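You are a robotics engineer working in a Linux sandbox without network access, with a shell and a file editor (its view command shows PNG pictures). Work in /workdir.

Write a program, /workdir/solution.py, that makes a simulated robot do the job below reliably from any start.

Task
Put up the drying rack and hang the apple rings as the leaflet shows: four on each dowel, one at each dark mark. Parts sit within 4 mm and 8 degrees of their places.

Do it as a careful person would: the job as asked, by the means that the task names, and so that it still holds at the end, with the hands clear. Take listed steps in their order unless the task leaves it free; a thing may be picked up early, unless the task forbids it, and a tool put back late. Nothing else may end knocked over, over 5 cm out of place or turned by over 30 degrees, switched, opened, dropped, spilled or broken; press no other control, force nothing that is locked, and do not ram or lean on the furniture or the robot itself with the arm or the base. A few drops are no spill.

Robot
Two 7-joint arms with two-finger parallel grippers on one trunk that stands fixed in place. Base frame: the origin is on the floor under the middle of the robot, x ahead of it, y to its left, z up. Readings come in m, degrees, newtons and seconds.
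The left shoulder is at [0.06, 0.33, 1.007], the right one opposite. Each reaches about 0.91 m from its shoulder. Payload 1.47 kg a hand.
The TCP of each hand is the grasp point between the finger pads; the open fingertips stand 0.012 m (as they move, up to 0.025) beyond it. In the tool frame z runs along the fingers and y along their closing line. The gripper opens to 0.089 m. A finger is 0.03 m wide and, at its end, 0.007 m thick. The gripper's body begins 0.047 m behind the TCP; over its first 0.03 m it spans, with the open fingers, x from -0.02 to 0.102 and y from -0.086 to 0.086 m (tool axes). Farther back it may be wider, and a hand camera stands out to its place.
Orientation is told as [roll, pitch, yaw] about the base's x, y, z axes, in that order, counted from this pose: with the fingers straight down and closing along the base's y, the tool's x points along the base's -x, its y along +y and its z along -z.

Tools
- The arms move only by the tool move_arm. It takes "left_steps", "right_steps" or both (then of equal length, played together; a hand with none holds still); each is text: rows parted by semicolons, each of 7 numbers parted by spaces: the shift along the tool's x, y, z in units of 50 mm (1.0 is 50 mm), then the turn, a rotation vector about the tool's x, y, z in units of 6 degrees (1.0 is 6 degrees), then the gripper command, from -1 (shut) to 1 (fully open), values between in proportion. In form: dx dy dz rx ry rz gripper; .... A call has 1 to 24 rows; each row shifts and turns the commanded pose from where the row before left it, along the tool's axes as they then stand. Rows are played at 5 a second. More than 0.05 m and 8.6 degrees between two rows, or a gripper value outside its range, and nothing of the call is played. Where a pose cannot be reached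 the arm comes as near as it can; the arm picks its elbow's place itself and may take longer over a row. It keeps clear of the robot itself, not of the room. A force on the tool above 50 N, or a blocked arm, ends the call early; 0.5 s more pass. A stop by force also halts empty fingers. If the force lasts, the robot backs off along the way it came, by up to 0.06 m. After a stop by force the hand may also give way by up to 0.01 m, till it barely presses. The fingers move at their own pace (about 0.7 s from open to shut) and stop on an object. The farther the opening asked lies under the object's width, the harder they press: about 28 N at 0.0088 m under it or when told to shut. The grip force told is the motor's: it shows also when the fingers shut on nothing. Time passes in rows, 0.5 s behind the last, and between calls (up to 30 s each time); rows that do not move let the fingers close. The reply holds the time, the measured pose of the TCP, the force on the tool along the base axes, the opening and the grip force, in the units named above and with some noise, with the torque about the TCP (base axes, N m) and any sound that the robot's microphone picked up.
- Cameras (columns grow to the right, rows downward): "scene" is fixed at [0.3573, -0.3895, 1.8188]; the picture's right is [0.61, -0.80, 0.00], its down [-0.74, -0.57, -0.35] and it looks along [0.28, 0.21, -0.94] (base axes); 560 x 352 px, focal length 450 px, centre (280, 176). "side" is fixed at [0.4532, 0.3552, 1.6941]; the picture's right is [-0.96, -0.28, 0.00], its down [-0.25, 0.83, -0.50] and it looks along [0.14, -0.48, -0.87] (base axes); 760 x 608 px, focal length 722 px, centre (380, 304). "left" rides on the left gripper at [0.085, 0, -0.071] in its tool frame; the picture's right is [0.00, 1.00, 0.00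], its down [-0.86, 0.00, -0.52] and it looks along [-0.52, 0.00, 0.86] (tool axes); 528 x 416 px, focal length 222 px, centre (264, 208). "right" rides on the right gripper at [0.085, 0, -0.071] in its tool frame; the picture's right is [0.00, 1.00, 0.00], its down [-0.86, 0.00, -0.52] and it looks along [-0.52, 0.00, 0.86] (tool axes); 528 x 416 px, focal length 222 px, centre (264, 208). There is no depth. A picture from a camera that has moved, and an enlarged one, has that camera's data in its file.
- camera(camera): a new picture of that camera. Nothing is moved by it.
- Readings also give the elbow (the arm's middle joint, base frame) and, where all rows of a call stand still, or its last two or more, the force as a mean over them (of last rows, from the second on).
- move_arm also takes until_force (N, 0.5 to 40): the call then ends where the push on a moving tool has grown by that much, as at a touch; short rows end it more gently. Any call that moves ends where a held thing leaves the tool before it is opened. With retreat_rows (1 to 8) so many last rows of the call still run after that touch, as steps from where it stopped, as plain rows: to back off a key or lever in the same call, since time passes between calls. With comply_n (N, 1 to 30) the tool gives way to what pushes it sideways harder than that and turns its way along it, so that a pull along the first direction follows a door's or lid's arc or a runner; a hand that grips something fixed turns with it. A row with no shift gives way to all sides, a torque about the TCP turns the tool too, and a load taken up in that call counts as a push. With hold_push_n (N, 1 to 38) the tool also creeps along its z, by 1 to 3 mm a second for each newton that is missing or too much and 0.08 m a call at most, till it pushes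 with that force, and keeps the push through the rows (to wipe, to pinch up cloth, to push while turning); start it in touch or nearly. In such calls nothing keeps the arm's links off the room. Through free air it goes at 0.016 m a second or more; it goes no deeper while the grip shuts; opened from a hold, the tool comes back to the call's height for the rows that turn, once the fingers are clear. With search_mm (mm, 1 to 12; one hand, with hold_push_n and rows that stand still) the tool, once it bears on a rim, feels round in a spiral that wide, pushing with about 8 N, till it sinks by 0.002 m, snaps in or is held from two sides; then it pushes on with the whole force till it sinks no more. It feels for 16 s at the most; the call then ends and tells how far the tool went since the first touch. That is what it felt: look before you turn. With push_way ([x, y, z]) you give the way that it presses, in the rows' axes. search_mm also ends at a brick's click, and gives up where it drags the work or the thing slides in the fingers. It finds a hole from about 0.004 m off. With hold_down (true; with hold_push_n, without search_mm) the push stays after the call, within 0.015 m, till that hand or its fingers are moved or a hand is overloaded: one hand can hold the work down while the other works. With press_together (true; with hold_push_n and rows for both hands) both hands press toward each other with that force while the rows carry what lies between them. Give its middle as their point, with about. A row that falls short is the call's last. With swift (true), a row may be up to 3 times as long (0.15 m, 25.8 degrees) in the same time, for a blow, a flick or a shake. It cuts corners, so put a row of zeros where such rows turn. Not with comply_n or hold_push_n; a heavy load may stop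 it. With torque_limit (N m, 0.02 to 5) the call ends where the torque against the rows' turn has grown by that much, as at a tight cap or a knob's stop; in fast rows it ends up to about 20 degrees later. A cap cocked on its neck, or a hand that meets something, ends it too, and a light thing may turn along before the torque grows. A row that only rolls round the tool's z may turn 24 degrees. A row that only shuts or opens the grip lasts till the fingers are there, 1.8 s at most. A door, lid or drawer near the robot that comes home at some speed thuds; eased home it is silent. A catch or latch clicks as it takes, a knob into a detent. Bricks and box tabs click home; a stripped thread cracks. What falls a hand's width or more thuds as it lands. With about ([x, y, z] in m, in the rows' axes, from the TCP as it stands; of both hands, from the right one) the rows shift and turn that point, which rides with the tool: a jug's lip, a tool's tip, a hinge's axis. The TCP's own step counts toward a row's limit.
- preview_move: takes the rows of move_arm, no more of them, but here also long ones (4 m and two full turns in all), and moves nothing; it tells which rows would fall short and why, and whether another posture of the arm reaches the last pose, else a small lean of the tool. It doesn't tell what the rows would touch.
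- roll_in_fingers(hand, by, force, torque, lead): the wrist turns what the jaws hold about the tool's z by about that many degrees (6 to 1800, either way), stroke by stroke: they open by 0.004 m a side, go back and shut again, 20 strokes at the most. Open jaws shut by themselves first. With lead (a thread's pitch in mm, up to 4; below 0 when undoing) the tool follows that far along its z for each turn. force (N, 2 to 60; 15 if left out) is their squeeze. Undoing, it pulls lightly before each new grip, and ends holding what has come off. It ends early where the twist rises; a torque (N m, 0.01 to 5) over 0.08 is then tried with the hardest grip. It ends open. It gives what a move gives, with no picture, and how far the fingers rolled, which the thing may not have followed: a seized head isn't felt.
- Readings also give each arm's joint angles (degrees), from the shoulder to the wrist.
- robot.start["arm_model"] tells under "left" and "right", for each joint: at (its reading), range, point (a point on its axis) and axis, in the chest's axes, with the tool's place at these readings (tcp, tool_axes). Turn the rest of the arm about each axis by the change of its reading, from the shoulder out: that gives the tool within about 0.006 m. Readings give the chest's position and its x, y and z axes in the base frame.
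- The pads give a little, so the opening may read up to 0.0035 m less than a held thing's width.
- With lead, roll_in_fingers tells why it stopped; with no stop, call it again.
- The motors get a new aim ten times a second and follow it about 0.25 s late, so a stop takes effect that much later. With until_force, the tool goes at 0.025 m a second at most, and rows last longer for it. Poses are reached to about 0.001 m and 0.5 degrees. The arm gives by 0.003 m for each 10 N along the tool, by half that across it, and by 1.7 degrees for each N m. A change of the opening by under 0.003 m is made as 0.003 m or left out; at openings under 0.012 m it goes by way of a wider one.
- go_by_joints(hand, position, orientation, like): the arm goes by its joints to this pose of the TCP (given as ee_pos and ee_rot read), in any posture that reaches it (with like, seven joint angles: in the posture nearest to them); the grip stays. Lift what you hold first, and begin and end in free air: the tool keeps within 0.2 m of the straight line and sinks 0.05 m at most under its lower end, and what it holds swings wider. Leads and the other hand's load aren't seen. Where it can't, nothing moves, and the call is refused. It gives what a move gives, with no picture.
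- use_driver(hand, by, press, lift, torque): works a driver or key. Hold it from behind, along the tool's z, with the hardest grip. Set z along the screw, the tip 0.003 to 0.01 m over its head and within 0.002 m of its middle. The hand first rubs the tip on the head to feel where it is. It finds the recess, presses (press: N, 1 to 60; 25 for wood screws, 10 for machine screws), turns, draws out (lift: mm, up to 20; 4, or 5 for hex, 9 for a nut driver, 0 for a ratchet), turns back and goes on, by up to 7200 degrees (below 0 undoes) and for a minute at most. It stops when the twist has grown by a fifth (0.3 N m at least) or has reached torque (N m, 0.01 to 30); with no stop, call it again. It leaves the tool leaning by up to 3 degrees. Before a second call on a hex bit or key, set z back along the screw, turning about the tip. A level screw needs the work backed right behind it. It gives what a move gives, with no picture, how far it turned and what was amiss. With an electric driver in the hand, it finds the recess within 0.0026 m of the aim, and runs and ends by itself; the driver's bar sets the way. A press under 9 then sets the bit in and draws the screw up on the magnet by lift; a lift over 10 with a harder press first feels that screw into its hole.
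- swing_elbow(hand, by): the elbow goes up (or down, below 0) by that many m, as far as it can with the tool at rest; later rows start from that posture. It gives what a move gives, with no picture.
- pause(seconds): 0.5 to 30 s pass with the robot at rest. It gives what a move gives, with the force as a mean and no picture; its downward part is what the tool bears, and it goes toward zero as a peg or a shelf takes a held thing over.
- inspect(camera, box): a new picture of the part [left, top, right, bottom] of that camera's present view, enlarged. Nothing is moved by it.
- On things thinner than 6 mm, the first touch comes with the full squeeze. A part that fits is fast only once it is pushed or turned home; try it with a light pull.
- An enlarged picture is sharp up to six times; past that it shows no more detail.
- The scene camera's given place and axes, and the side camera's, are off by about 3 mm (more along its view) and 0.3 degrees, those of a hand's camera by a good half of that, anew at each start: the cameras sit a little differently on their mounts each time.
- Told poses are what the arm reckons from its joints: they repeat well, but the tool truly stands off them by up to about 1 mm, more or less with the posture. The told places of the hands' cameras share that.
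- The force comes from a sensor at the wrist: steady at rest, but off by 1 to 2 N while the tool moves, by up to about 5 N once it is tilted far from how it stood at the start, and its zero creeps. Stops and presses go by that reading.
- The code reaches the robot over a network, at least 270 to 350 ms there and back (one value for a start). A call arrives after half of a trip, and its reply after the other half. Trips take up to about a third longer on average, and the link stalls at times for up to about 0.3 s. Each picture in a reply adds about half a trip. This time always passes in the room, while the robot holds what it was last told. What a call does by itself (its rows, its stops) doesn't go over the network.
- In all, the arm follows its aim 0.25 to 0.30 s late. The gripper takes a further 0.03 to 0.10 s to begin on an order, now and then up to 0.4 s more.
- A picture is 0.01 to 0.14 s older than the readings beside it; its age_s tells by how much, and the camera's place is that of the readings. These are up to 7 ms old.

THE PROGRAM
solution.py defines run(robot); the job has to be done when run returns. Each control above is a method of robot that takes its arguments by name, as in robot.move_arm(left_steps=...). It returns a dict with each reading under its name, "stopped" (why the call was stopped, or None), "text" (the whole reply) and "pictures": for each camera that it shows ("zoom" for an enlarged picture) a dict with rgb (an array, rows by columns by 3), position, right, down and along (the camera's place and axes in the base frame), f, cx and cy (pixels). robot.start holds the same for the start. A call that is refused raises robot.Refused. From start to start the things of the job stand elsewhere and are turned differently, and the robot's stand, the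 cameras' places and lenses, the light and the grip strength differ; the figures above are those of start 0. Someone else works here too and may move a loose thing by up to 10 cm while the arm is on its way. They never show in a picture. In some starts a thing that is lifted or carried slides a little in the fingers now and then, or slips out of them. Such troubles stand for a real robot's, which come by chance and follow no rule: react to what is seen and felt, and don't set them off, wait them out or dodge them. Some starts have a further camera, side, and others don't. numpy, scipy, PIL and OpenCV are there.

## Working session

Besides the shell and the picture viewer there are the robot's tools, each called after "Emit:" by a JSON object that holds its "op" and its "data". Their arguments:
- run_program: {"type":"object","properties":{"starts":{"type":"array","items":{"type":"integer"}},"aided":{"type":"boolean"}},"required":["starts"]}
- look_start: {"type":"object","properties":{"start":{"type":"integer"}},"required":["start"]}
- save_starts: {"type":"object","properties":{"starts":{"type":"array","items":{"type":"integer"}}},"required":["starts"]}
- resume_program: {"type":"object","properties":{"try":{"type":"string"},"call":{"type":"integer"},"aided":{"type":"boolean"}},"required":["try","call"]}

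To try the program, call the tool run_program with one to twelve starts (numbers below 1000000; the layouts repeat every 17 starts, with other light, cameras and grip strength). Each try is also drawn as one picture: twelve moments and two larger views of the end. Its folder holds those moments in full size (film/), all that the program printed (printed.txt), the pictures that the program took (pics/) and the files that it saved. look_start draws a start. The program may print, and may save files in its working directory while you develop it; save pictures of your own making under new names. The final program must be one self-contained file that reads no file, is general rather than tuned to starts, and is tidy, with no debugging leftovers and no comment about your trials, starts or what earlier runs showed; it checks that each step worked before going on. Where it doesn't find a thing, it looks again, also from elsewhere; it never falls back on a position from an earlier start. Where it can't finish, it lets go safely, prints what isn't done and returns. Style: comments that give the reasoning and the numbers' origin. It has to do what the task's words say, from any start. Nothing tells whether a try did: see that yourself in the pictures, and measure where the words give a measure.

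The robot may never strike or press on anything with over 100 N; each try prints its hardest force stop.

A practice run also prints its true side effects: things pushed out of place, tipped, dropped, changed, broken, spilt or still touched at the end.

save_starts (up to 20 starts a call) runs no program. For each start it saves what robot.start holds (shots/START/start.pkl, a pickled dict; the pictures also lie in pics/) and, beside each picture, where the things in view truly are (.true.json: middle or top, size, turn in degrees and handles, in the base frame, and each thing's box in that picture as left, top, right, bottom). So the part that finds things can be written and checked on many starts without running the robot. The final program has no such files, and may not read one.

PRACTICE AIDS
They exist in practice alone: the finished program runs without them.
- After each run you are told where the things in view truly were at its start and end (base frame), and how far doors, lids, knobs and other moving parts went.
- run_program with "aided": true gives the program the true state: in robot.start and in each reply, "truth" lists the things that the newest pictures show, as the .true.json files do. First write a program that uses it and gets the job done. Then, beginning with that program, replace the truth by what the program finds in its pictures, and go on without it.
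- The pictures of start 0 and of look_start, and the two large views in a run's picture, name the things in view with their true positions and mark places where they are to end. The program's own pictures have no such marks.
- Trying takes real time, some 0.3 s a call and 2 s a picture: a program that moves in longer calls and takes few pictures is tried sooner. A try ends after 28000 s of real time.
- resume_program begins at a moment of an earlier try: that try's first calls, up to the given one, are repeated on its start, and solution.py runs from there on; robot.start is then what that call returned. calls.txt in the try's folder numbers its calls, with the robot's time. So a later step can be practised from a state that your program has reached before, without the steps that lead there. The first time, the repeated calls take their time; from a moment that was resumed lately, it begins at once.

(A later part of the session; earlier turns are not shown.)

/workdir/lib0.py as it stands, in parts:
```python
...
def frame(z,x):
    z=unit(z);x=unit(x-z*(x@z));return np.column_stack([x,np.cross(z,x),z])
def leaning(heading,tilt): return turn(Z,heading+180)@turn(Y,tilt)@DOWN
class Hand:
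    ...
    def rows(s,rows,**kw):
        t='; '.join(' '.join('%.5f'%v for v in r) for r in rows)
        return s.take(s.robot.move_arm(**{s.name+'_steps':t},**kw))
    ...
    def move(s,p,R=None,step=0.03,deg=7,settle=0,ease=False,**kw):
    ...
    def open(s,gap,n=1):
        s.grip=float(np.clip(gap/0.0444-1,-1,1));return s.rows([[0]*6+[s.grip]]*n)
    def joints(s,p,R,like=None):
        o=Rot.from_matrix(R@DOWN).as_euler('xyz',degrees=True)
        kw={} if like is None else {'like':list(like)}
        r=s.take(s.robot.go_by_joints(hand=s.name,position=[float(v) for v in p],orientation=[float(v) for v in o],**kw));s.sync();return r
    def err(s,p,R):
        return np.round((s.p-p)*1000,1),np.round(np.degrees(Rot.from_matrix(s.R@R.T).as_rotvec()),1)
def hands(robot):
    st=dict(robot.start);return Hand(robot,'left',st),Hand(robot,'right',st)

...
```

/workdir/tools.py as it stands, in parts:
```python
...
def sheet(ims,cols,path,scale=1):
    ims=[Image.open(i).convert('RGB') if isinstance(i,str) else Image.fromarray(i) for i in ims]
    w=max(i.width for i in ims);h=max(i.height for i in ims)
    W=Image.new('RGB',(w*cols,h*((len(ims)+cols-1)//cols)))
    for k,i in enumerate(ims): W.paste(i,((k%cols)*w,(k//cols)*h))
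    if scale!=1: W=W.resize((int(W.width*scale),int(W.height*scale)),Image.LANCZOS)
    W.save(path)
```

View /workdir/pics/leaf.png

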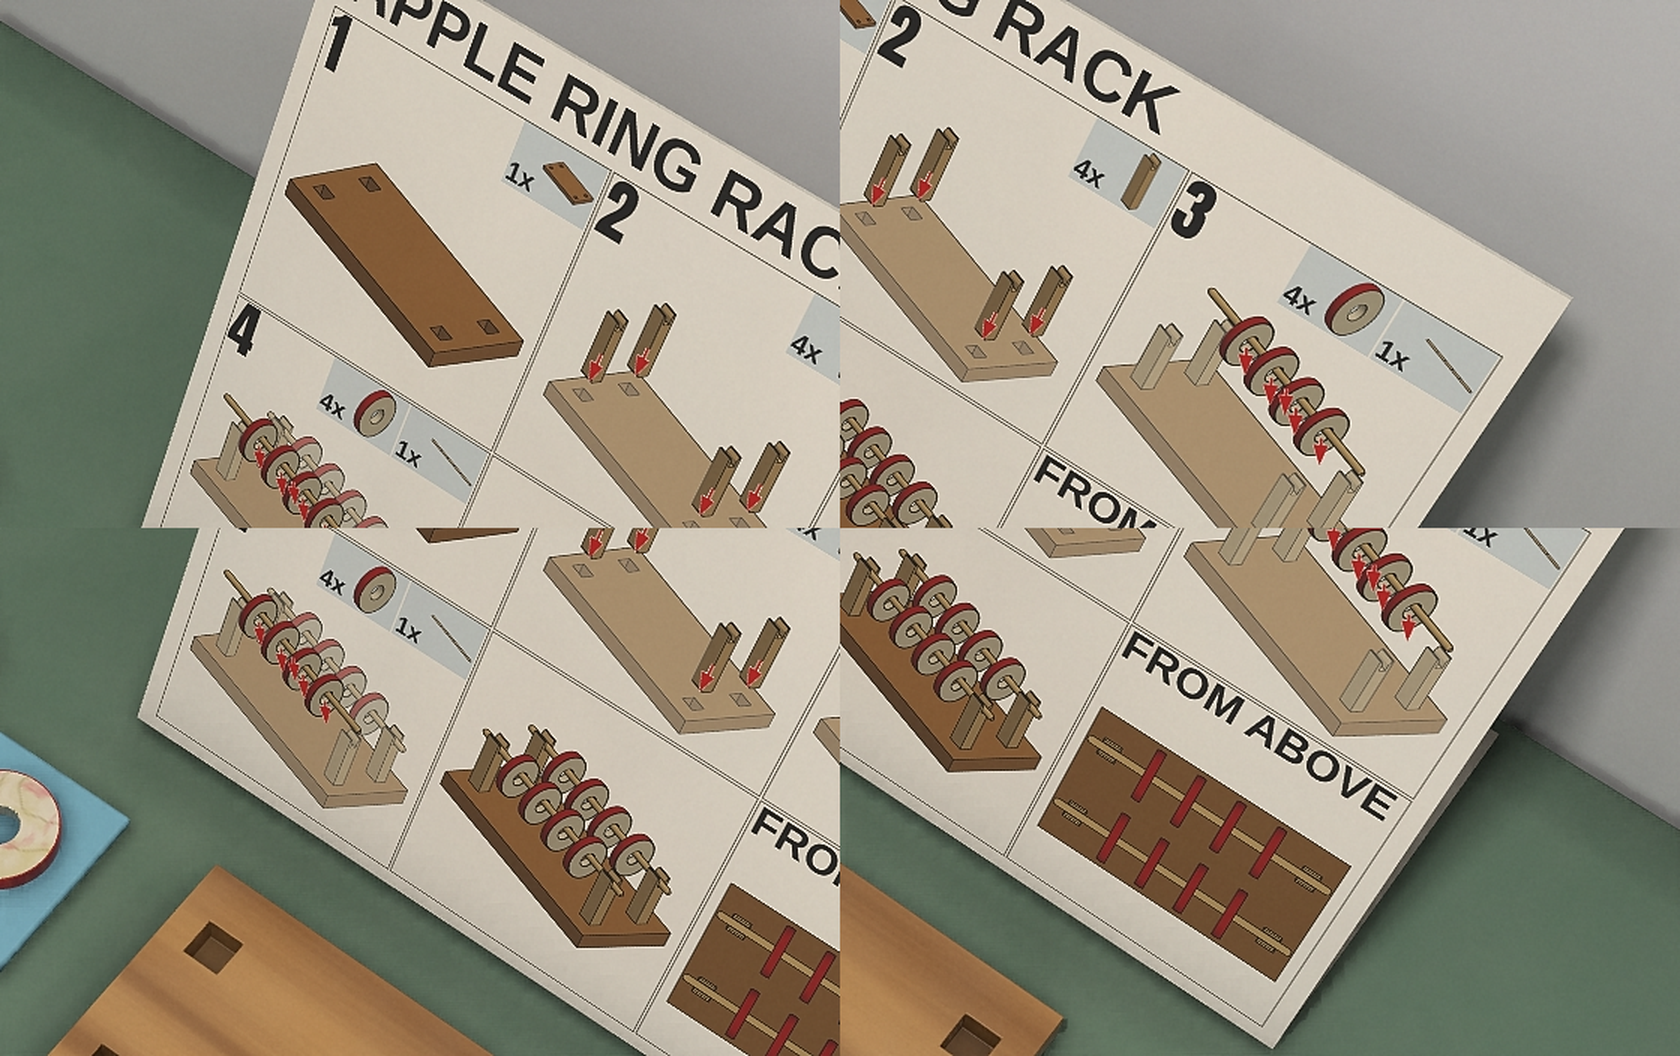

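```bash
cd /workdir; ls runs/009_start0/pics runs/010_start3/pics runs/008_start0/pics runs/004_start0/pics | grep -v json | tr '\n' ' '; cat runs/010_start3/printed.txt; cat exp.py
```

```text
runs/004_start0/pics: 000_left.png 000_right.png 000_scene.png 000_side.png 006_left.png 007_right.png 008_side.png 009_scene.png 011_zoom.png  runs/008_start0/pics: 000_left.png 000_right.png 000_scene.png 000_side.png 004_scene.png 014_zoom.png 019_scene.png 029_zoom.png 036_scene.png 046_zoom.png 051_scene.png 061_zoom.png 067_scene.png 068_scene.png 070_right.png 078_left.png 088_left.png 089_right.png 093_zoom.png 096_left.png 097_right.png 101_left.png 111_left.png 112_right.png 115_zoom.png 119_left.png 120_right.png 123_left.png 133_left.png 134_right.png 137_zoom.png 141_left.png 142_right.png 145_left.png 155_left.png 156_right.png 159_zoom.png 162_left.png 163_right.png 170_right.png 171_zoom.png 175_zoom.png 176_right.png 182_right.png 186_left.png 192_right.png 201_right.png 202_left.png 206_zoom.png 209_right.png 210_left.png 213_right.png 222_right.png 223_left.png 227_zoom.png 230_right.png 231_left.png 234_right.png 243_right.png 244_left.png 247_zoom.png 250_right.png 251_left.png 255_right.png 264_right.png 265_left.png 268_zoom.png 271_right.png 272_left.png 279_left.png 280_zoom.png 283_zoom.png 284_left.png 290_left.png 292_zoom.png  runs/009_start0/pics: 070_scene.png 071_scene.png 073_right.png 081_left.png 091_left.png 092_right.png 096_right.png 099_left.png 100_right.png 104_left.png 113_left.png 114_right.png 118_right.png 121_left.png 122_right.png 126_left.png 135_left.png 136_right.png 139_right.png 143_left.png 144_right.png 147_left.png 157_left.png 158_right.png 161_right.png 164_left.png 165_right.png 173_right.png 174_zoom.png 177_zoom.png 178_right.png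 184_right.png 188_left.png 195_right.png 204_right.png 205_left.png 208_left.png 211_right.png 212_left.png 215_right.png 224_right.png 225_left.png 229_left.png 232_right.png 233_left.png 236_right.png 245_right.png 246_left.png 249_left.png 252_right.png 253_left.png 257_right.png 266_right.png 267_left.png 270_left.png 273_right.png 274_left.png 281_left.png 282_zoom.png 285_zoom.png 286_left.png 292_left.png 294_zoom.png  runs/010_start3/pics: 000_left.png 000_right.png 000_scene.png 000_side.png 005_scene.png 007_right.png 011_right.png 013_right.png 015_right.png 018_right.png 020_right.png 023_right.png 029_left.png 033_left.png 035_left.png 038_left.png 040_left.png 042_left.png 045_left.png before post [4.0, -1.0, -102.0] -107.0 0 0.028 0.0 [''] 9.8
grip post [3.0, -2.0, -42.0] -107.0 1 0.0181 28.1 [] 13.3
lift post [4.0, -2.0, -43.0] -107.0 1 0.0181 27.7 [] 15.4
carry post [3.0, -2.0, -43.0] -107.0 1 0.0181 27.7 [] 17.9
carry post [4.0, -1.0, -43.0] -107.0 0 0.0181 27.8 [] 20.8
carry post [4.0, -2.0, -42.0] -107.0 0 0.0181 27.9 [] 23.8
carry post [3.0, -2.0, -43.0] -107.0 0 0.0181 27.7 [] 26.9
before wooden [-4.0, -40.0, -164.0] -96.0 11 0.022 0.1 [''] 35.9
grip wooden [-5.0, -41.0, -13.0] -96.0 12 0.0076 28.3 [] 40.0
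lift wooden [-5.0, -41.0, -11.0] -96.0 12 0.0076 28.3 [] 41.9
   off (array([-10.2,   0.8,  -6.7]), array([ 0.1, -0. ,  0.1])) [32.4, 66.2, 5.4, 24.4, -5.1, 89.5, -61.2] ['left hand out of reach, approached as far as the arm can: row 5 (row 5: the arm is stretched; short by 0.012 m and 0.0 degrees)']
carry wooden [-4.0, -41.0, -13.0] -96.0 12 0.0076 27.9 ['left hand out of reach, approached as far as the arm can: row 5 (row 5: the arm is stretched; short by 0.012 m and 0.0 degrees)'] 44.4
carry wooden [-4.0, -41.0, -13.0] -96.0 12 0.0076 27.8 [] 46.7
   off (array([-10. ,   1. ,  -0.3]), array([-0.4, -0.2,  0. ])) [33.4, 67.7, 0.4, 20.7, -0.2, 91.4, -62.3] ['left hand out of reach, approached as far as the arm can: row 4 (row 4: the arm is stretched; short by 0.01 m and 0.0 degrees)']
carry wooden [-4.0, -41.0, -13.0] -96.0 11 0.0076 27.8 ['left hand out of reach, approached as far as the arm can: row 4 (row 4: the arm is stretched; short by 0.01 m and 0.0 degrees)'] 49.2
carry wooden [-5.0, -41.0, -13.0] -96.0 11 0.0076 28.2 [] 51.6
def run(robot):
    L,R=hands(robot)
    T=robot.start['truth']
    bc=np.array([t for t in T if 'base' in t['name']][0]['centre'])
    L.move(L.cp+0.0*Z);
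    L.joints([0.5,0.15,0.98],leaning(-90,0),[20,10,0,120,0,30,20]);R.joints([0.5,-0.35,0.98],leaning(0,30),[0,10,0,120,0,30,0])
    def near(name,p,cam):
        T=truth(robot,name,cam)
        return min(T,key=lambda t:np.linalg.norm(t['centre']-p)) if T else None
    def rel(H,name,tag,r):
        t=near(name,H.p,H.name)
        if t: print(tag,name,np.round((t['centre']-H.p)*1000).tolist(),t['yaw'],t['tilt'],H['finger_gap'],H['grasp_force'],extra(r),H.state['time'])
        else: print(tag,name,'unseen',extra(r))
    T=truth(robot)
    t=min([t for t in T if 'post' in t['name']],key=lambda t:t['centre'][1])
    d=min([t for t in T if 'wooden' in t['name']],key=lambda t:t['centre'][0])
    top=np.array([*t['centre'][:2],0.837]);R0=leaning(t['yaw']+90,35)
    p=top-0.013*Z-R0@[-0.003,0,0.012]
    R.grip=0.028/0.0444-1
    R.move(p+0.06*Z,R0);rel(R,'post','before',{'text':''})
    R.move(p,R0);r=R.open(0);rel(R,'post','grip',r)
    r=R.move(p+0.06*Z);rel(R,'post','lift',r)
    for k in range(4):
        r=R.move(p+0.11*Z+0.12*X*(1-k%2));rel(R,'post','carry',r)
        if R['finger_gap']<0.01:break
    R.move(p+0.002*Z);R.open(0.03);R.move(p+0.15*Z-0.05*Y)
    a=turn(Z,d['yaw']+90)@Y
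    R0=frame(-Z,-a);p=np.array(d['centre'])+0.042*a-R0@[0,0,0.013]
    L.grip=0.022/0.0444-1
    L.move(p+0.15*Z,R0);rel(L,'wooden','before',{'text':''})
    L.move(p,R0);r=L.open(0);rel(L,'wooden','grip',r)
    r=L.move(p+0.06*Z);rel(L,'wooden','lift',r)
    for k in range(4):
        r=L.move(p+0.13*Z+0.1*X*(1-k%2));rel(L,'wooden','carry',r)
        if L['finger_gap']<0.004:break
```

```bash
cd /workdir; python -c "
from tools import *
import glob
fs=['runs/004_start0/pics/006_left.png','runs/004_start0/pics/007_right.png','runs/004_start0/pics/011_zoom.png','runs/008_start0/pics/014_zoom.png','runs/009_start0/pics/081_left.png','runs/009_start0/pics/091_left.png','runs/009_start0/pics/092_right.png','runs/009_start0/pics/135_left.png','runs/009_start0/pics/143_left.png']
sheet(fs,3,'pics/a.png')
fs=[sorted(glob.glob('runs/010_start%d/pics/0[01]*_right.png'%k))[1] for k in range(1,13)]
sheet(fs,4,'pics/b.png',0.8)
"
```

```text
(no output)
```

View /workdir/pics/a.png

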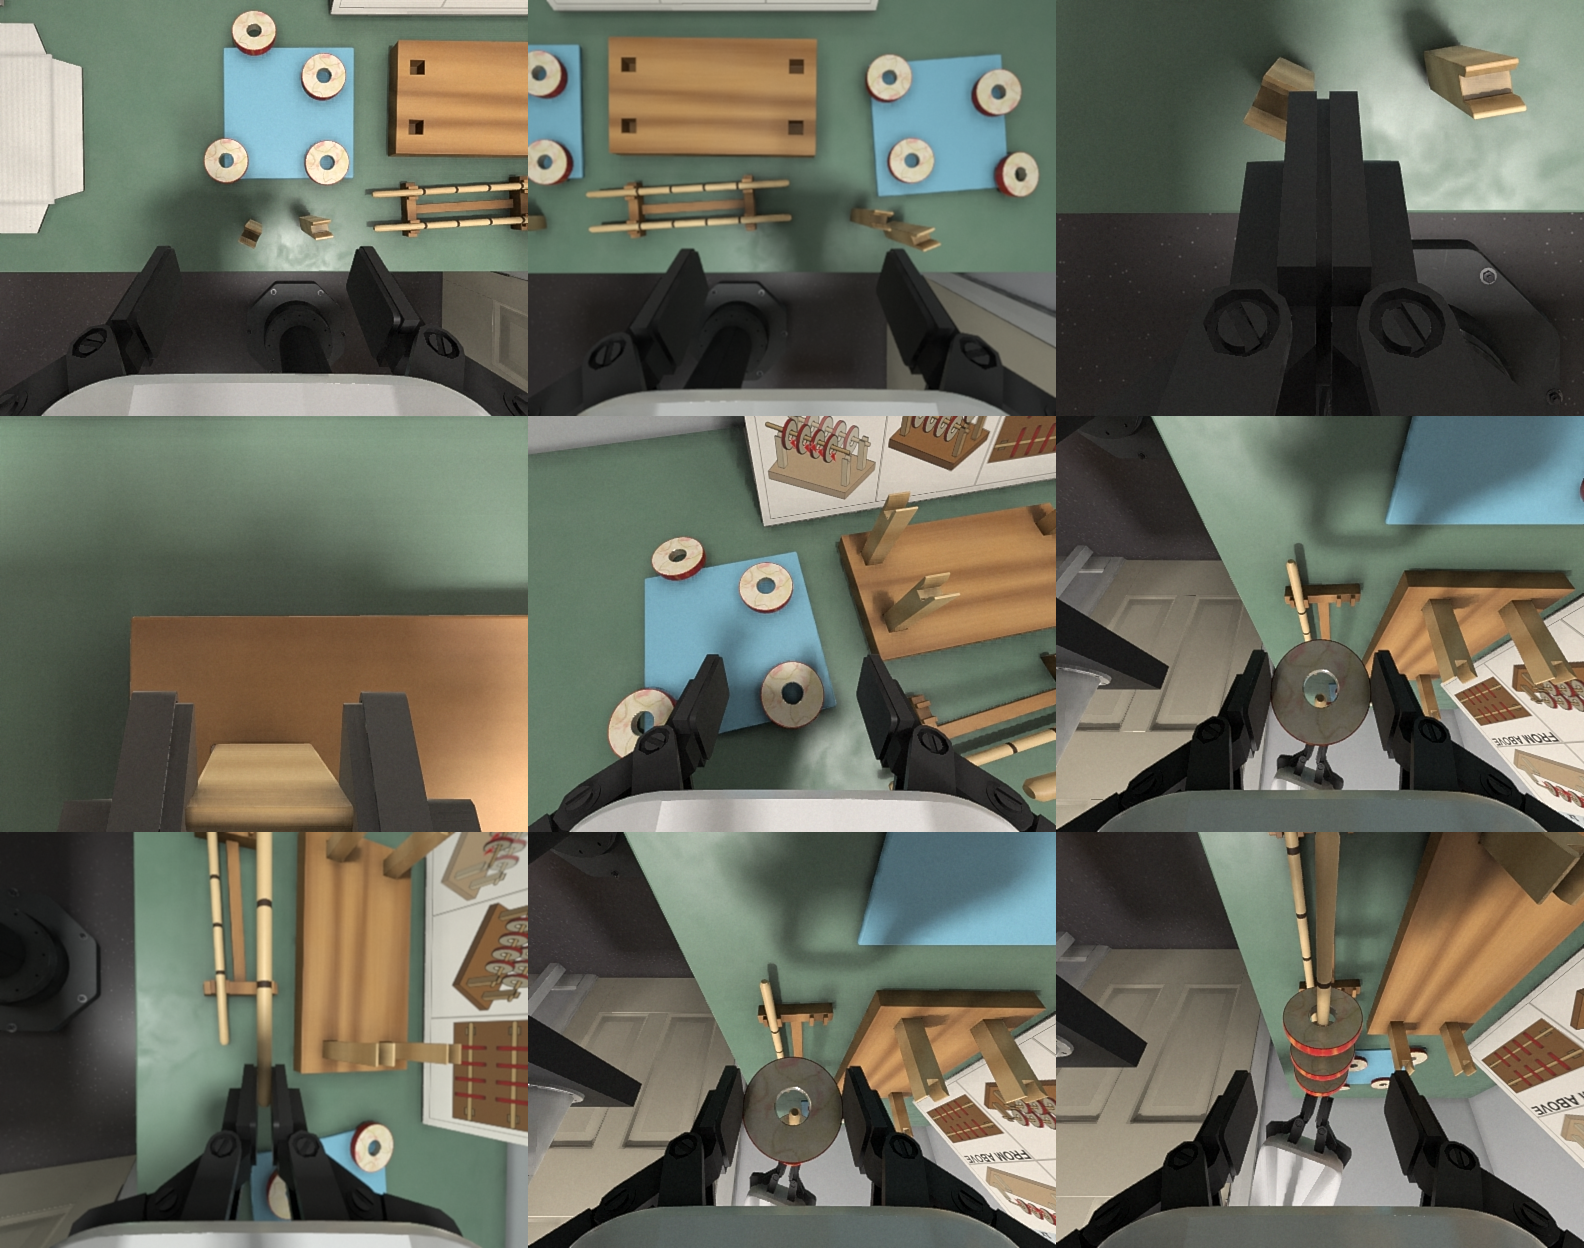

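View /workdir/pics/b.png

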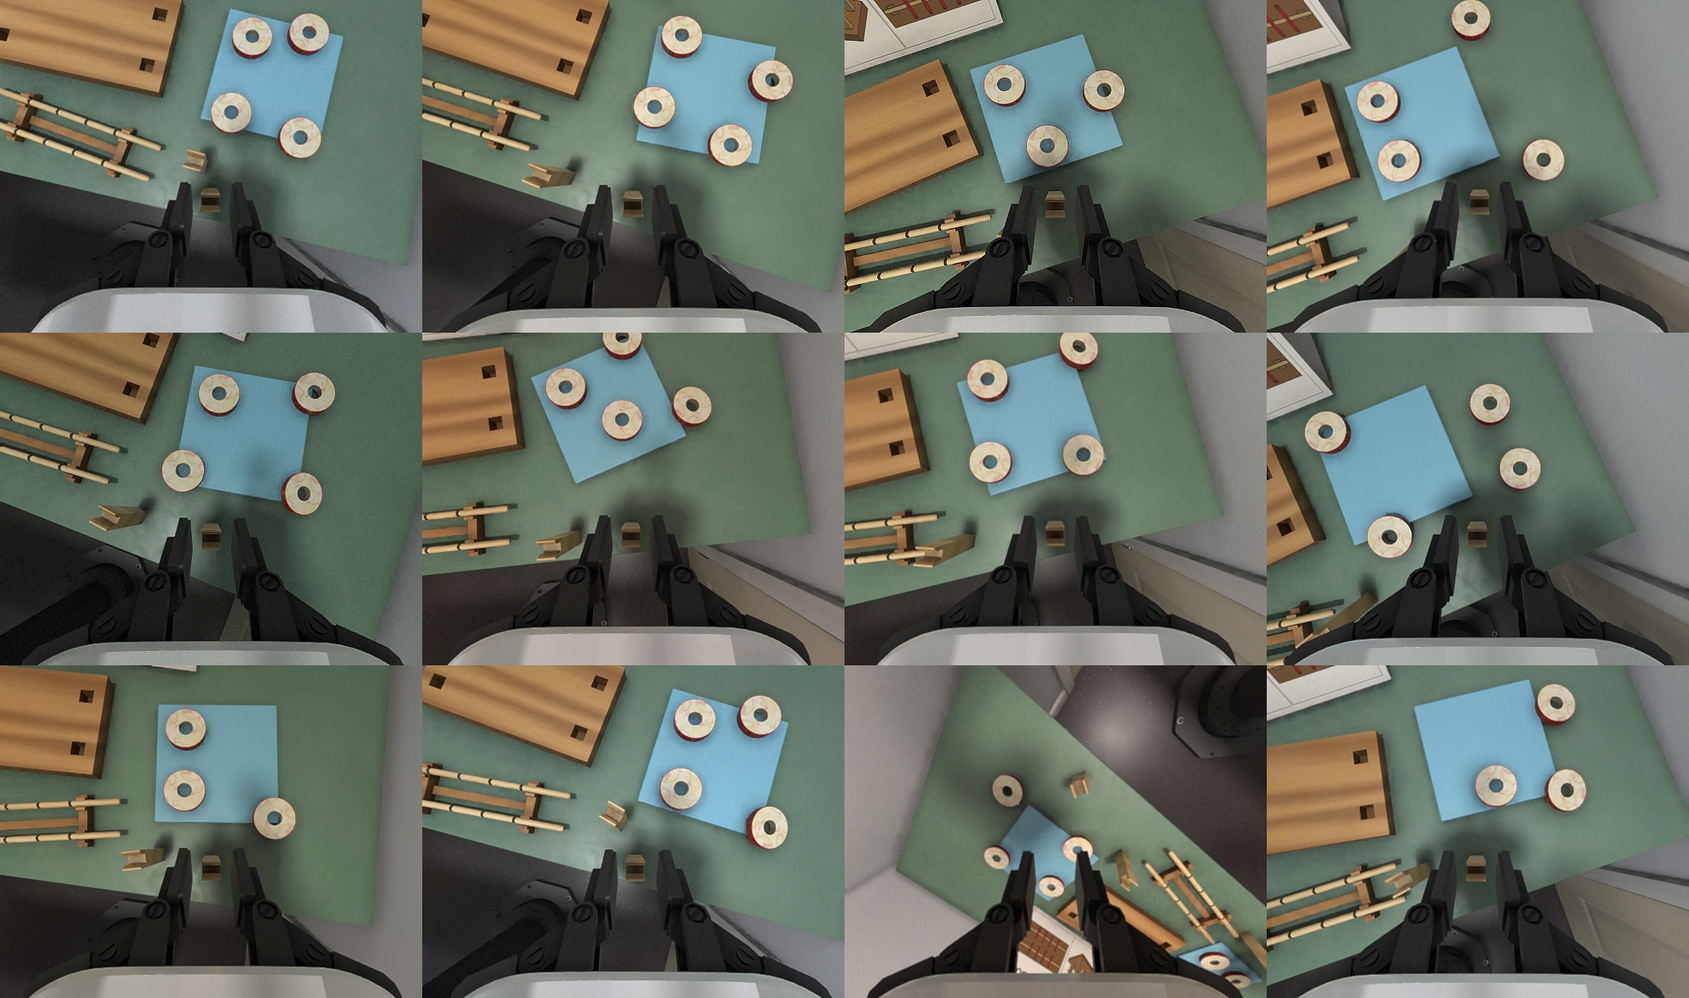

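```bash
cd /workdir; head -c 1500 runs/010_start11/printed.txt; head -12 runs/010_start11/calls.txt | cut -c1-260; python -c "
import pickle,numpy as np
for k in range(17):
    s=pickle.load(open('shots/%d/start.pkl'%k,'rb'))
    print(k,s['left_ee_pos'],s['left_joint angles'],s['right_ee_pos'],s['right_joint angles'])
"
```

```text
STOP stopped in row 10 (right hand): the arm was blocked; the commanded pose is now the measured one
   off (array([28.4, 11. , 87.3]), array([  36. ,   -9.3, -105.7])) [112.2, -51.4, -79.7, 106.5, -59.9, 92.8, -175.5] ['right hand out of reach, approached as far as the arm can: row 10 (row 10: joint 7 at its end (1 is at the shoulder); short by 0.005 m and 7.0 degrees)']
before post [-25.0, -13.0, -190.0] -121.0 0 0.0281 0.0 [''] 10.9
STOP stopped in row 2 (right hand): the arm was blocked; the commanded pose is now the measured one
   off (array([ 27.8,  25.2, 148.3]), array([  36. ,   -9.3, -104.4])) [114.0, -52.0, -79.2, 106.4, -60.5, 93.5, -174.8] ['right hand out of reach, approached as far as the arm can: row 2 (row 2: joint 7 at its end (1 is at the shoulder); short by 0.004 m and 4.0 degrees)']
grip post [-24.0, -27.0, -191.0] -121.0 0 0.0 22.8 ['stops so far: 3'] 14.9
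STOP stopped in row 3 (right hand): the arm was blocked (forearm on something outside); the commanded pose is now the measured one
   off (array([24. , 35.6, 76.7]), array([-0.1, -0.1,  0.1])) [114.5, -52.1, -79.9, 108.4, -60.8, 92.0, -173.0] []
lift post [-20.0, -38.0, -179.0] -121.0 0 0.0 22.7 ['the right forearm leant on something, up to 27 N', 'stops so far: 4', 'stopped in row 3 (right hand): the arm was blocked (forearm on something outside); the commanded pose is now the measured one'] 17.4
   off (array([-24.5,   7.9,   5.4]), array([ 0.2,  0. , -0. ])) [129.5, -78.8, -71.5, 93.0, -87.6, 112.9,1 0.9 s move_arm
2 6.1 s go_by_joints
3 7.7 s go_by_joints
4 8.1 s camera
5 10.9 s move_arm
6 11.2 s camera
7 13.4 s move_arm
8 14.9 s move_arm
9 15.2 s camera
10 17.4 s move_arm
11 17.7 s camera
12 19.5 s move_arm
0 [0.4611, 0.0456, 1.0075] [25.6, 2.8, 10.0, 107.0, -0.6, 70.1, -144.2] [0.423, -0.326, 1.047] [-64.7, -39.3, 48.3, 124.3, 28.3, 84.9, 153.5]
1 [0.4224, 0.1904, 1.0555] [38.7, -18.4, -15.0, 120.3, -4.8, 77.5, -154.4] [0.4113, -0.2125, 1.0819] [79.0, -33.2, -44.6, 117.8, -22.7, 87.4, -139.4]
2 [0.426, 0.1805, 1.0259] [39.0, -16.7, -14.9, 123.7, -4.3, 72.5, -153.9] [0.409, -0.2162, 1.0491] [78.6, -35.1, -46.0, 123.7, -24.7, 83.0, -138.5]
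3 [0.454, 0.092, 1.0509] [28.8, -3.8, 2.3, 107.4, 0.3, 76.3, -148.8] [0.2426, -0.5596, 1.0306] [-54.4, -36.8, 2.2, 138.9, 1.3, 78.0, 127.0]
4 [0.3775, 0.1048, 1.0699] [44.1, -17.6, -7.3, 117.8, -2.3, 79.6, -142.5] [0.4194, -0.1964, 1.0665] [81.1, -30.4, -46.9, 118.4, -21.9, 83.9, -139.0]
5 [0.4374, 0.1509, 1.0618] [40.2, -12.4, -13.2, 114.1, -2.9, 77.9, -152.1] [0.358, -0.1592, 1.0994] [64.3, -29.3, -25.3, 119.5, -12.1, 87.5, -137.6]
6 [0.4593, 0.0585, 0.9905] [26.7, 1.7, 7.6, 111.1, -0.2, 67.3, -145.6] [0.3687, -0.2795, 1.0969] [73.0, -47.4, -38.8, 122.6, -27.7, 96.7, -139.1]
7 [0.3771, 0.1059, 1.0954] [60.3, -18.7, -20.6, 113.5, -6.5, 84.1, -138.6] [0.4659, -0.299, 1.0207] [69.0, -26.4, -54.5, 121.6, -21.7, 75.4, -156.7]
8 [0.3761, 0.5762, 1.0878] [-41.5, -15.1, 3.0, 112.7, 0.8, 82.3, 141.3] [0.418, -0.1979, 1.0401] [81.3, -31.6, -48.3, 122.9, -23.5, 80.2, -138.2]
9 [0.4318, 0.1668, 1.0579] [39.7, -14.8, -14.0, 116.9, -3.6, 77.5, -153.1] [0.4228, -0.1871, 1.0422] [82.7, -29.3, -49.2, 121.2, -22.1, 79.8, -138.5]
10 [0.4494, 0.1112, 1.033] [27.3, -6.3, 2.0, 112.9, 0.2, 73.3, -150.8] [0.5122, -0.3101, 0.9905] [-86.4, -29.2, 76.5, 116.1, 29.5, 73.6, 159.2]
11 [0.4639, 0.6513, 1.0132] [-20.1, 8.0, -19.8, 100.2, 2.7, 72.4, 139.4] [0.5796, -0.3251, 0.9951] [113.5, -42.7, -89.4, 99.0, -43.1, 83.8, -149.9]
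12 [0.4025, 0.5375, 1.0517] [-76.2, -20.2, 38.1, 118.5, 12.6, 78.0, 137.5] [0.4437, -0.2713, 1.0193] [88.3, -45.2, -59.1, 123.2, -37.7, 85.4, -137.8]
13 [0.4508, 0.1042, 1.0278] [27.6, -5.3, 2.3, 112.7, 0.2, 72.5, -150.2] [0.411, -0.2123, 1.0908] [79.1, -32.9, -44.3, 116.2, -22.3, 88.7, -139.6]
14 [0.3491, 0.6071, 1.0912] [-43.1, -15.0, -0.6, 112.1, -0.1, 82.9, 136.2] [0.4119, -0.2111, 1.0571] [62.8, -26.9, -35.2, 122.5, -15.4, 80.2, -146.8]
15 [0.449, 0.1115, 1.0484] [27.3, -6.5, 1.9, 110.7, 0.2, 75.8, -150.9] [0.3852, -0.3141, 1.0636] [59.7, -42.8, -39.1, 127.4, -25.4, 88.4, -150.4]
16 [0.4605, 0.0411, 1.0038] [24.8, 3.5, 11.3, 106.9, -0.7, 69.7, -143.7] [0.4599, -0.3198, 1.0506] [63.9, -27.1, -50.6, 118.2, -20.9, 80.5, -159.8]
```

```bash
cd /workdir; for k in 1 2 3 4 5 6 7 8 9 10 12; do grep -h "off" runs/010_start$k/printed.txt | cut -c1-130 | head -2; done; cat runs/009_start0/printed.txt | cut -c1-200 | head -60
```

```text
   off (array([-10.2,   0.8,  -6.7]), array([ 0.1, -0. ,  0.1])) [32.4, 66.2, 5.4, 24.4, -5.1, 89.5, -61.2] ['left hand out of rea
   off (array([-10. ,   1. ,  -0.3]), array([-0.4, -0.2,  0. ])) [33.4, 67.7, 0.4, 20.7, -0.2, 91.4, -62.3] ['left hand out of rea
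   off (array([-5.8, -0.5, -2.1]), array([ 0. , -0.2, -0.2])) [31.0, 65.5, 6.2, 25.0, -5.8, 89.4, -52.7] ['left hand out of reach,
   off (array([-5. ,  0.8, -0.8]), array([0., 0., 0.])) [31.3, 65.7, 4.2, 24.5, -4.0, 89.7, -53.1] ['left hand out of reach, appro
   off (array([-2.7,  0.3, -1.1]), array([-0.1, -0.2, -0.1])) [35.9, 63.1, 2.3, 29.3, -2.1, 87.5, -53.1] []
   off (array([-1. , -3.8,  0. ]), array([-0.1,  0.1, -0.4])) [-15.2, -4.1, 1.5, 151.8, -4.2, -2.6, 3.9] []
   off (array([-0.4,  3.3,  0.5]), array([0.1, 0.1, 0.3])) [-13.3, 8.9, 3.1, 125.1, -10.4, 11.4, 12.2] []
   off (array([-11. ,   0.5,  -7.6]), array([ 0.2,  0. , -0. ])) [36.5, 66.1, 5.9, 24.9, -5.6, 89.3, -47.1] ['left hand out of rea
   off (array([-13.3,   0.2,  -0.2]), array([-0.1, -0. ,  0. ])) [36.9, 65.9, 4.6, 23.9, -4.3, 90.3, -47.2] ['left hand out of rea
   off (array([-21.8,   1. , -14.8]), array([-0. , -0.2,  0.2])) [32.7, 69.0, 21.8, 21.9, -20.5, 90.5, -51.1] ['left hand out of r
   off (array([-26. ,   0.5,  -1.6]), array([-0.1,  0.1, -0. ])) [33.1, 67.6, 20.4, 22.0, -18.8, 91.5, -51.3] ['left hand out of r
pre [-2.4, 17.1, 2.6, 118.9, 51.3, 40.1, -137.2]
dowel 0.0081 27.9 [ 0.4 -0.5  0.3]
station [-5.6, 9.5, 2.0, 126.9, 52.1, 40.6, -138.5]
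ring [-113.3, -36.3, 132.5, 126.1, -19.1, -22.3, 46.0]
  grip 0.0564 2.5 [0.4 0.1 0.7]
  lifted 0.0564 1.9 [ 0.3  0.  -0.2]
  at tip [-131.2, -25.9, 150.1, 101.8, 49.3, 54.9, 83.2]
  on [-121.8, -52.0, 149.6, 67.6, 55.5, 56.9, 103.3] [ 0.3 -0.3  0. ] [ 0.  -0.7  0. ]
[('apple ', [0.58, -0.217, 0.854], 1.0, 90), ('wooden', [0.58, -0.151, 0.86], -90.0, 12)]
ring [-137.8, -25.9, 150.0, 136.2, -3.8, -28.3, 18.4]
  grip 0.0561 2.3 [0.  0.1 0.5]
  lifted 0.0561 3.0 [ 0.   0.1 -0.1]
  at tip [-125.3, -27.8, 142.4, 101.2, 52.9, 57.4, 81.3]
  on [-120.9, -46.4, 147.5, 77.5, 57.0, 55.9, 97.1] [ 0.4 -0.2  0. ] [ 0.  -0.4 -0.2]
[('apple ', [0.581, -0.174, 0.853], 1.0, 90), ('apple ', [0.58, -0.217, 0.853], 1.0, 90), ('wooden', [0.58, -0.151, 0.859], -90.0, 12)]
   off (array([-0.5, -2.6,  1.5]), array([-0.2,  0.2,  0.2])) [-139.5, -43.5, 160.6, 100.9, 17.7, -10.6, 3.3] []
ring [-139.5, -43.5, 160.6, 100.9, 17.7, -10.6, 3.3]
  grip 0.0561 3.1 [0.3 0.1 0.6]
  lifted 0.0561 2.6 [ 0.2 -0.2 -0.5]
  at tip [-125.2, -27.6, 142.4, 101.9, 53.0, 57.1, 81.1]
  on [-121.6, -41.1, 147.5, 86.6, 57.3, 54.0, 91.3] [0.5 0.  0. ] [ 0.1 -0.6 -0.2]
[('apple ', [0.581, -0.175, 0.852], 1.0, 91), ('apple ', [0.58, -0.217, 0.853], 0.0, 91), ('apple ', [0.58, -0.13, 0.851], -1.0, 91), ('wooden', [0.581, -0.151, 0.857], -90.0, 13)]
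ring [-155.6, -47.7, 170.2, 91.7, 26.1, -9.2, -13.0]
  grip 0.0564 4.4 [0.3 0.1 0.7]
  lifted 0.0564 4.5 [ 0.4  0.  -0.1]
  at tip [-125.1, -27.6, 142.2, 102.1, 53.4, 56.9, 80.7]
  on [-121.9, -37.4, 145.4, 92.7, 57.9, 54.3, 86.5] [ 0.6 -0.2 -0.2] [ 0.1 -0.3 -0.5]
[('apple ', [0.59, -0.183, 0.82], -13.0, 111), ('apple ', [0.585, -0.223, 0.835], -26.0, 111), ('wooden', [0.593, -0.16, 0.817], -96.0, 26)]
STOP stopped in row 11 (right hand): the force on the tool changed by as much as was asked; the commanded pose now lies on the row's line, as far along as the tool got
   off (array([ 0.9, -0.5,  5.3]), array([0.3, 0.2, 0.2])) [-7.0, 42.8, 2.8, 81.5, 41.2, 48.6, -125.0] []
laid [ 0.760372   -0.29400761  0.83532596] [ 0.  -0.2  0.6]
[('forked', [0.688, -0.045, 0.798], -91.0, 0), ('forked', [0.764, -0.047, 0.798], -92.0, 0), ('forked', [0.76, -0.257, 0.798], -94.0, 0), ('forked', [0.684, -0.256, 0.798], -91.0, 0), ('apple ', [0.78
[('forked', [0.687, -0.043, 0.798], -91.0, 0), ('forked', [0.763, -0.044, 0.798], -91.0, 0), ('forked', [0.76, -0.256, 0.799], -91.0, 2), ('forked', [0.684, -0.254, 0.798], -91.0, 0), ('apple ', [0.77
pre [-29.3, 34.5, 57.6, 124.8, -39.8, 9.2, -38.3]
dowel 0.0081 28.3 [ 0.4 -0.4  0.5]
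station [-25.1, 39.5, 58.2, 116.1, -38.4, 15.7, -42.1]
ring [23.7, 26.5, -44.8, 121.2, 126.8, 21.8, -118.9]
  grip 0.0567 4.0 [ 0.  -0.7 -0.1]
  lifted 0.0567 4.4 [-0.3 -1.5 -1.4]
  at tip [40.3, 29.2, -59.8, 106.7, 53.2, 77.3, 50.0]
STOP stopped in row 7 (right hand): the held thing left the tool; the commanded pose is now the measured one
   off (array([  -1.2, -148.7,   -1. ]), array([-0. , -0.1, -0.2])) [46.1, 29.0, -55.8, 110.9, 56.5, 69.6, 53.7] []
  on [46.1, 29.0, -55.8, 110.9, 56.5, 69.6, 53.7] [0.3 0.9 0.4] [ 0.3 -0.4 -0.1]
[('wooden', [0.582, -0.149, 0.852], -89.0, 16), ('wooden', [0.769, -0.162, 0.815], -95.0, 13), ('apple ', [0.584, -0.274, 0.837], 21.0, 99)]
ring [40.5, 24.7, -45.4, 122.1, 138.6, 14.9, -125.1]
  grip 0.0564 3.0 [-0.2 -1.  -0.4]
  lifted 0.0564 3.2 [-0.2 -0.9 -1.3]
  at tip [37.9, 27.7, -56.7, 106.6, 51.6, 76.3, 50.8]
  on [54.1, 28.1, -50.9, 110.3, 58.0, 63.1, 63.6] [0.3 0.3 0.6] [ 0.4 -0.4 -0.1]
[('wooden', [0.59, -0.146, 0.831], -86.0, 22), ('wooden', [0.769, -0.162, 0.815], -95.0, 13)]
ring [8.1, 36.1, -23.0, 99.9, 115.0, 11.8, -106.8]
  grip 0.0567 4.3 [ 0.  -1.1 -0.5]
  lifted 0.0567 4.7 [-0.4 -1.3 -1.4]
  at tip [34.9, 25.6, -52.7, 106.9, 49.4, 74.7, 51.9]
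  on [48.1, 26.3, -49.2, 111.1, 55.3, 64.0, 60.4] [0.3 0.3 0.6] [ 0.3 -0.3  0.1]
[('wooden', [0.591, -0.145, 0.829], -85.0, 23), ('wooden', [0.769, -0.162, 0.815], -95.0, 13)]
ring [15.0, 35.7, -15.3, 96.9, 125.3, 3.0, -115.9]
  grip 0.0561 3.5 [-0.1 -1.3 -0.8]
  lifted 0.0561 3.2 [-0.3 -1.3 -1.1]
  at tip [35.2, 25.7, -53.1, 106.8, 49.5, 74.7, 52.0]
```

```bash
cd /workdir
cat > kin.py <<'E'
import numpy as np
from scipy.spatial.transform import Rotation as Rot
def rodr(a,t):
    K=np.array([[0,-a[2],a[1]],[a[2],0,-a[0]],[-a[1],a[0],0]])
    return np.eye(3)+np.sin(t)*K+(1-np.cos(t))*K@K
class Chain:
    def __init__(s,start,name):
        m=start['arm_model'][name];c=np.array(start['chest position']);A=np.array(start['chest axes']).T
        s.q0=np.radians(m['at']);s.ax=np.array(m['axis'])@A.T;s.ax/=np.linalg.norm(s.ax,axis=1)[:,None]
        s.pt=np.array(m['point'])@A.T+c;s.tcp=A@m['tcp']+c;s.tool=Rot.from_matrix(A@np.array(m['tool_axes']).T).as_matrix()
        s.lo,s.hi=np.radians(m['range']).T
    def fk(s,q):
        R=np.eye(3);t=np.zeros(3);P=[];A=[]
        for a,p,d in zip(s.ax,s.pt,q-s.q0):
            P.append(R@p+t);A.append(R@a)
            Q=rodr(a,d);t=t+R@(p-Q@p);R=R@Q
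        return R@s.tcp+t,R@s.tool,np.array(P),np.array(A)
    def ik(s,p,R,q,rest=None,n=40,w=None):
        q=q.copy()
        for i in range(n):
            p1,R1,P,A=s.fk(q)
            e=np.r_[p-p1,0.3*Rot.from_matrix(R@R1.T).as_rotvec()]
            J=np.vstack([np.cross(A,p1-P).T,0.3*A.T])
            Ji=J.T@np.linalg.inv(J@J.T+1e-5*np.eye(6)+0.1*(e@e)*np.eye(6))
            d=Ji@e
            if rest is not None and i<n-6:
                g=(rest-q)*(1 if w is None else w);d=d+0.5*(g-Ji@J@g)
            d*=min(1,0.4/np.abs(d).max());q=np.clip(q+d,s.lo,s.hi)
            if np.abs(d).max()<1e-4:break
        return q,np.linalg.norm(e)
E
cat > exp.py <<'E'
def run(robot):
    L,R=hands(robot)
    C={n:Chain(robot.start,n) for n in ('left','right')}
    def J(H): return np.radians(H['joint angles'])
    for H,sg in ((L,1),(R,-1)):
        c=C[H.name];p=np.array([0.55,sg*0.28-0.05,1.02]);Rr=leaning(0,35)
        q,e=c.ik(p,Rr,np.radians([0,10,0,120,0,20,0]),np.radians([0,0,0,0,0,0,0.]),w=np.array([0,0,1,0,.3,0,0]))
        q0=J(H);path=np.array([c.fk(q0+t*(q-q0))[0] for t in np.linspace(0,1,21)])
        print(H.name,'want',np.degrees(q).round(0),round(e,5),'low',path[:,2].min().round(3),'bbox',path.min(0).round(2),path.max(0).round(2))
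        t0=H.state['time']
        try: H.joints(p,Rr,np.degrees(q))
        except robot.Refused as x: print('refused',x)
        print('  got',H['joint angles'],round(H.state['time']-t0,1),H.err(p,Rr))
    for H in (L,R):
        robot.camera(camera=H.name)
        for g in (0.089,0.058,0.018,0.):
            H.open(g,6);print(H.name,'gap',g,H['finger_gap'])
            robot.inspect(camera=H.name,box=[154,190,374,363] if g>0.03 else [220,200,308,269])
    H=L;c=C['left'];H.open(0.07,4)
    for p,Rr in (([0.65,0.2,0.9],leaning(0,50)),([0.6,-0.1,0.92],frame(np.array([0,-.47,-.88]),Y)),([0.8,0.25,0.9],leaning(0,50)),([0.6,-0.1,0.92],frame(np.array([0,-.47,-.88]),Y)),([0.55,0.23,1.02],leaning(0,35))):
        q=J(H);p0,R0=H.cp,H.cR;w=Rot.from_matrix(R0.T@Rr).as_rotvec()
        for t in np.linspace(0,1,20): q,e=c.ik(p0+t*(np.array(p)-p0),R0@Rot.from_rotvec(t*w).as_matrix(),q)
        H.move(np.array(p),Rr);print('pred',np.degrees(q).round(0),'got',H['joint angles'],H.err(p,Rr))
        H.rows([[0]*6+[H.grip]]*10);print('     still',H['joint angles'],H.err(p,Rr))
E
cat lib0.py kin.py exp.py > solution.py
```

```text
(no output)
```

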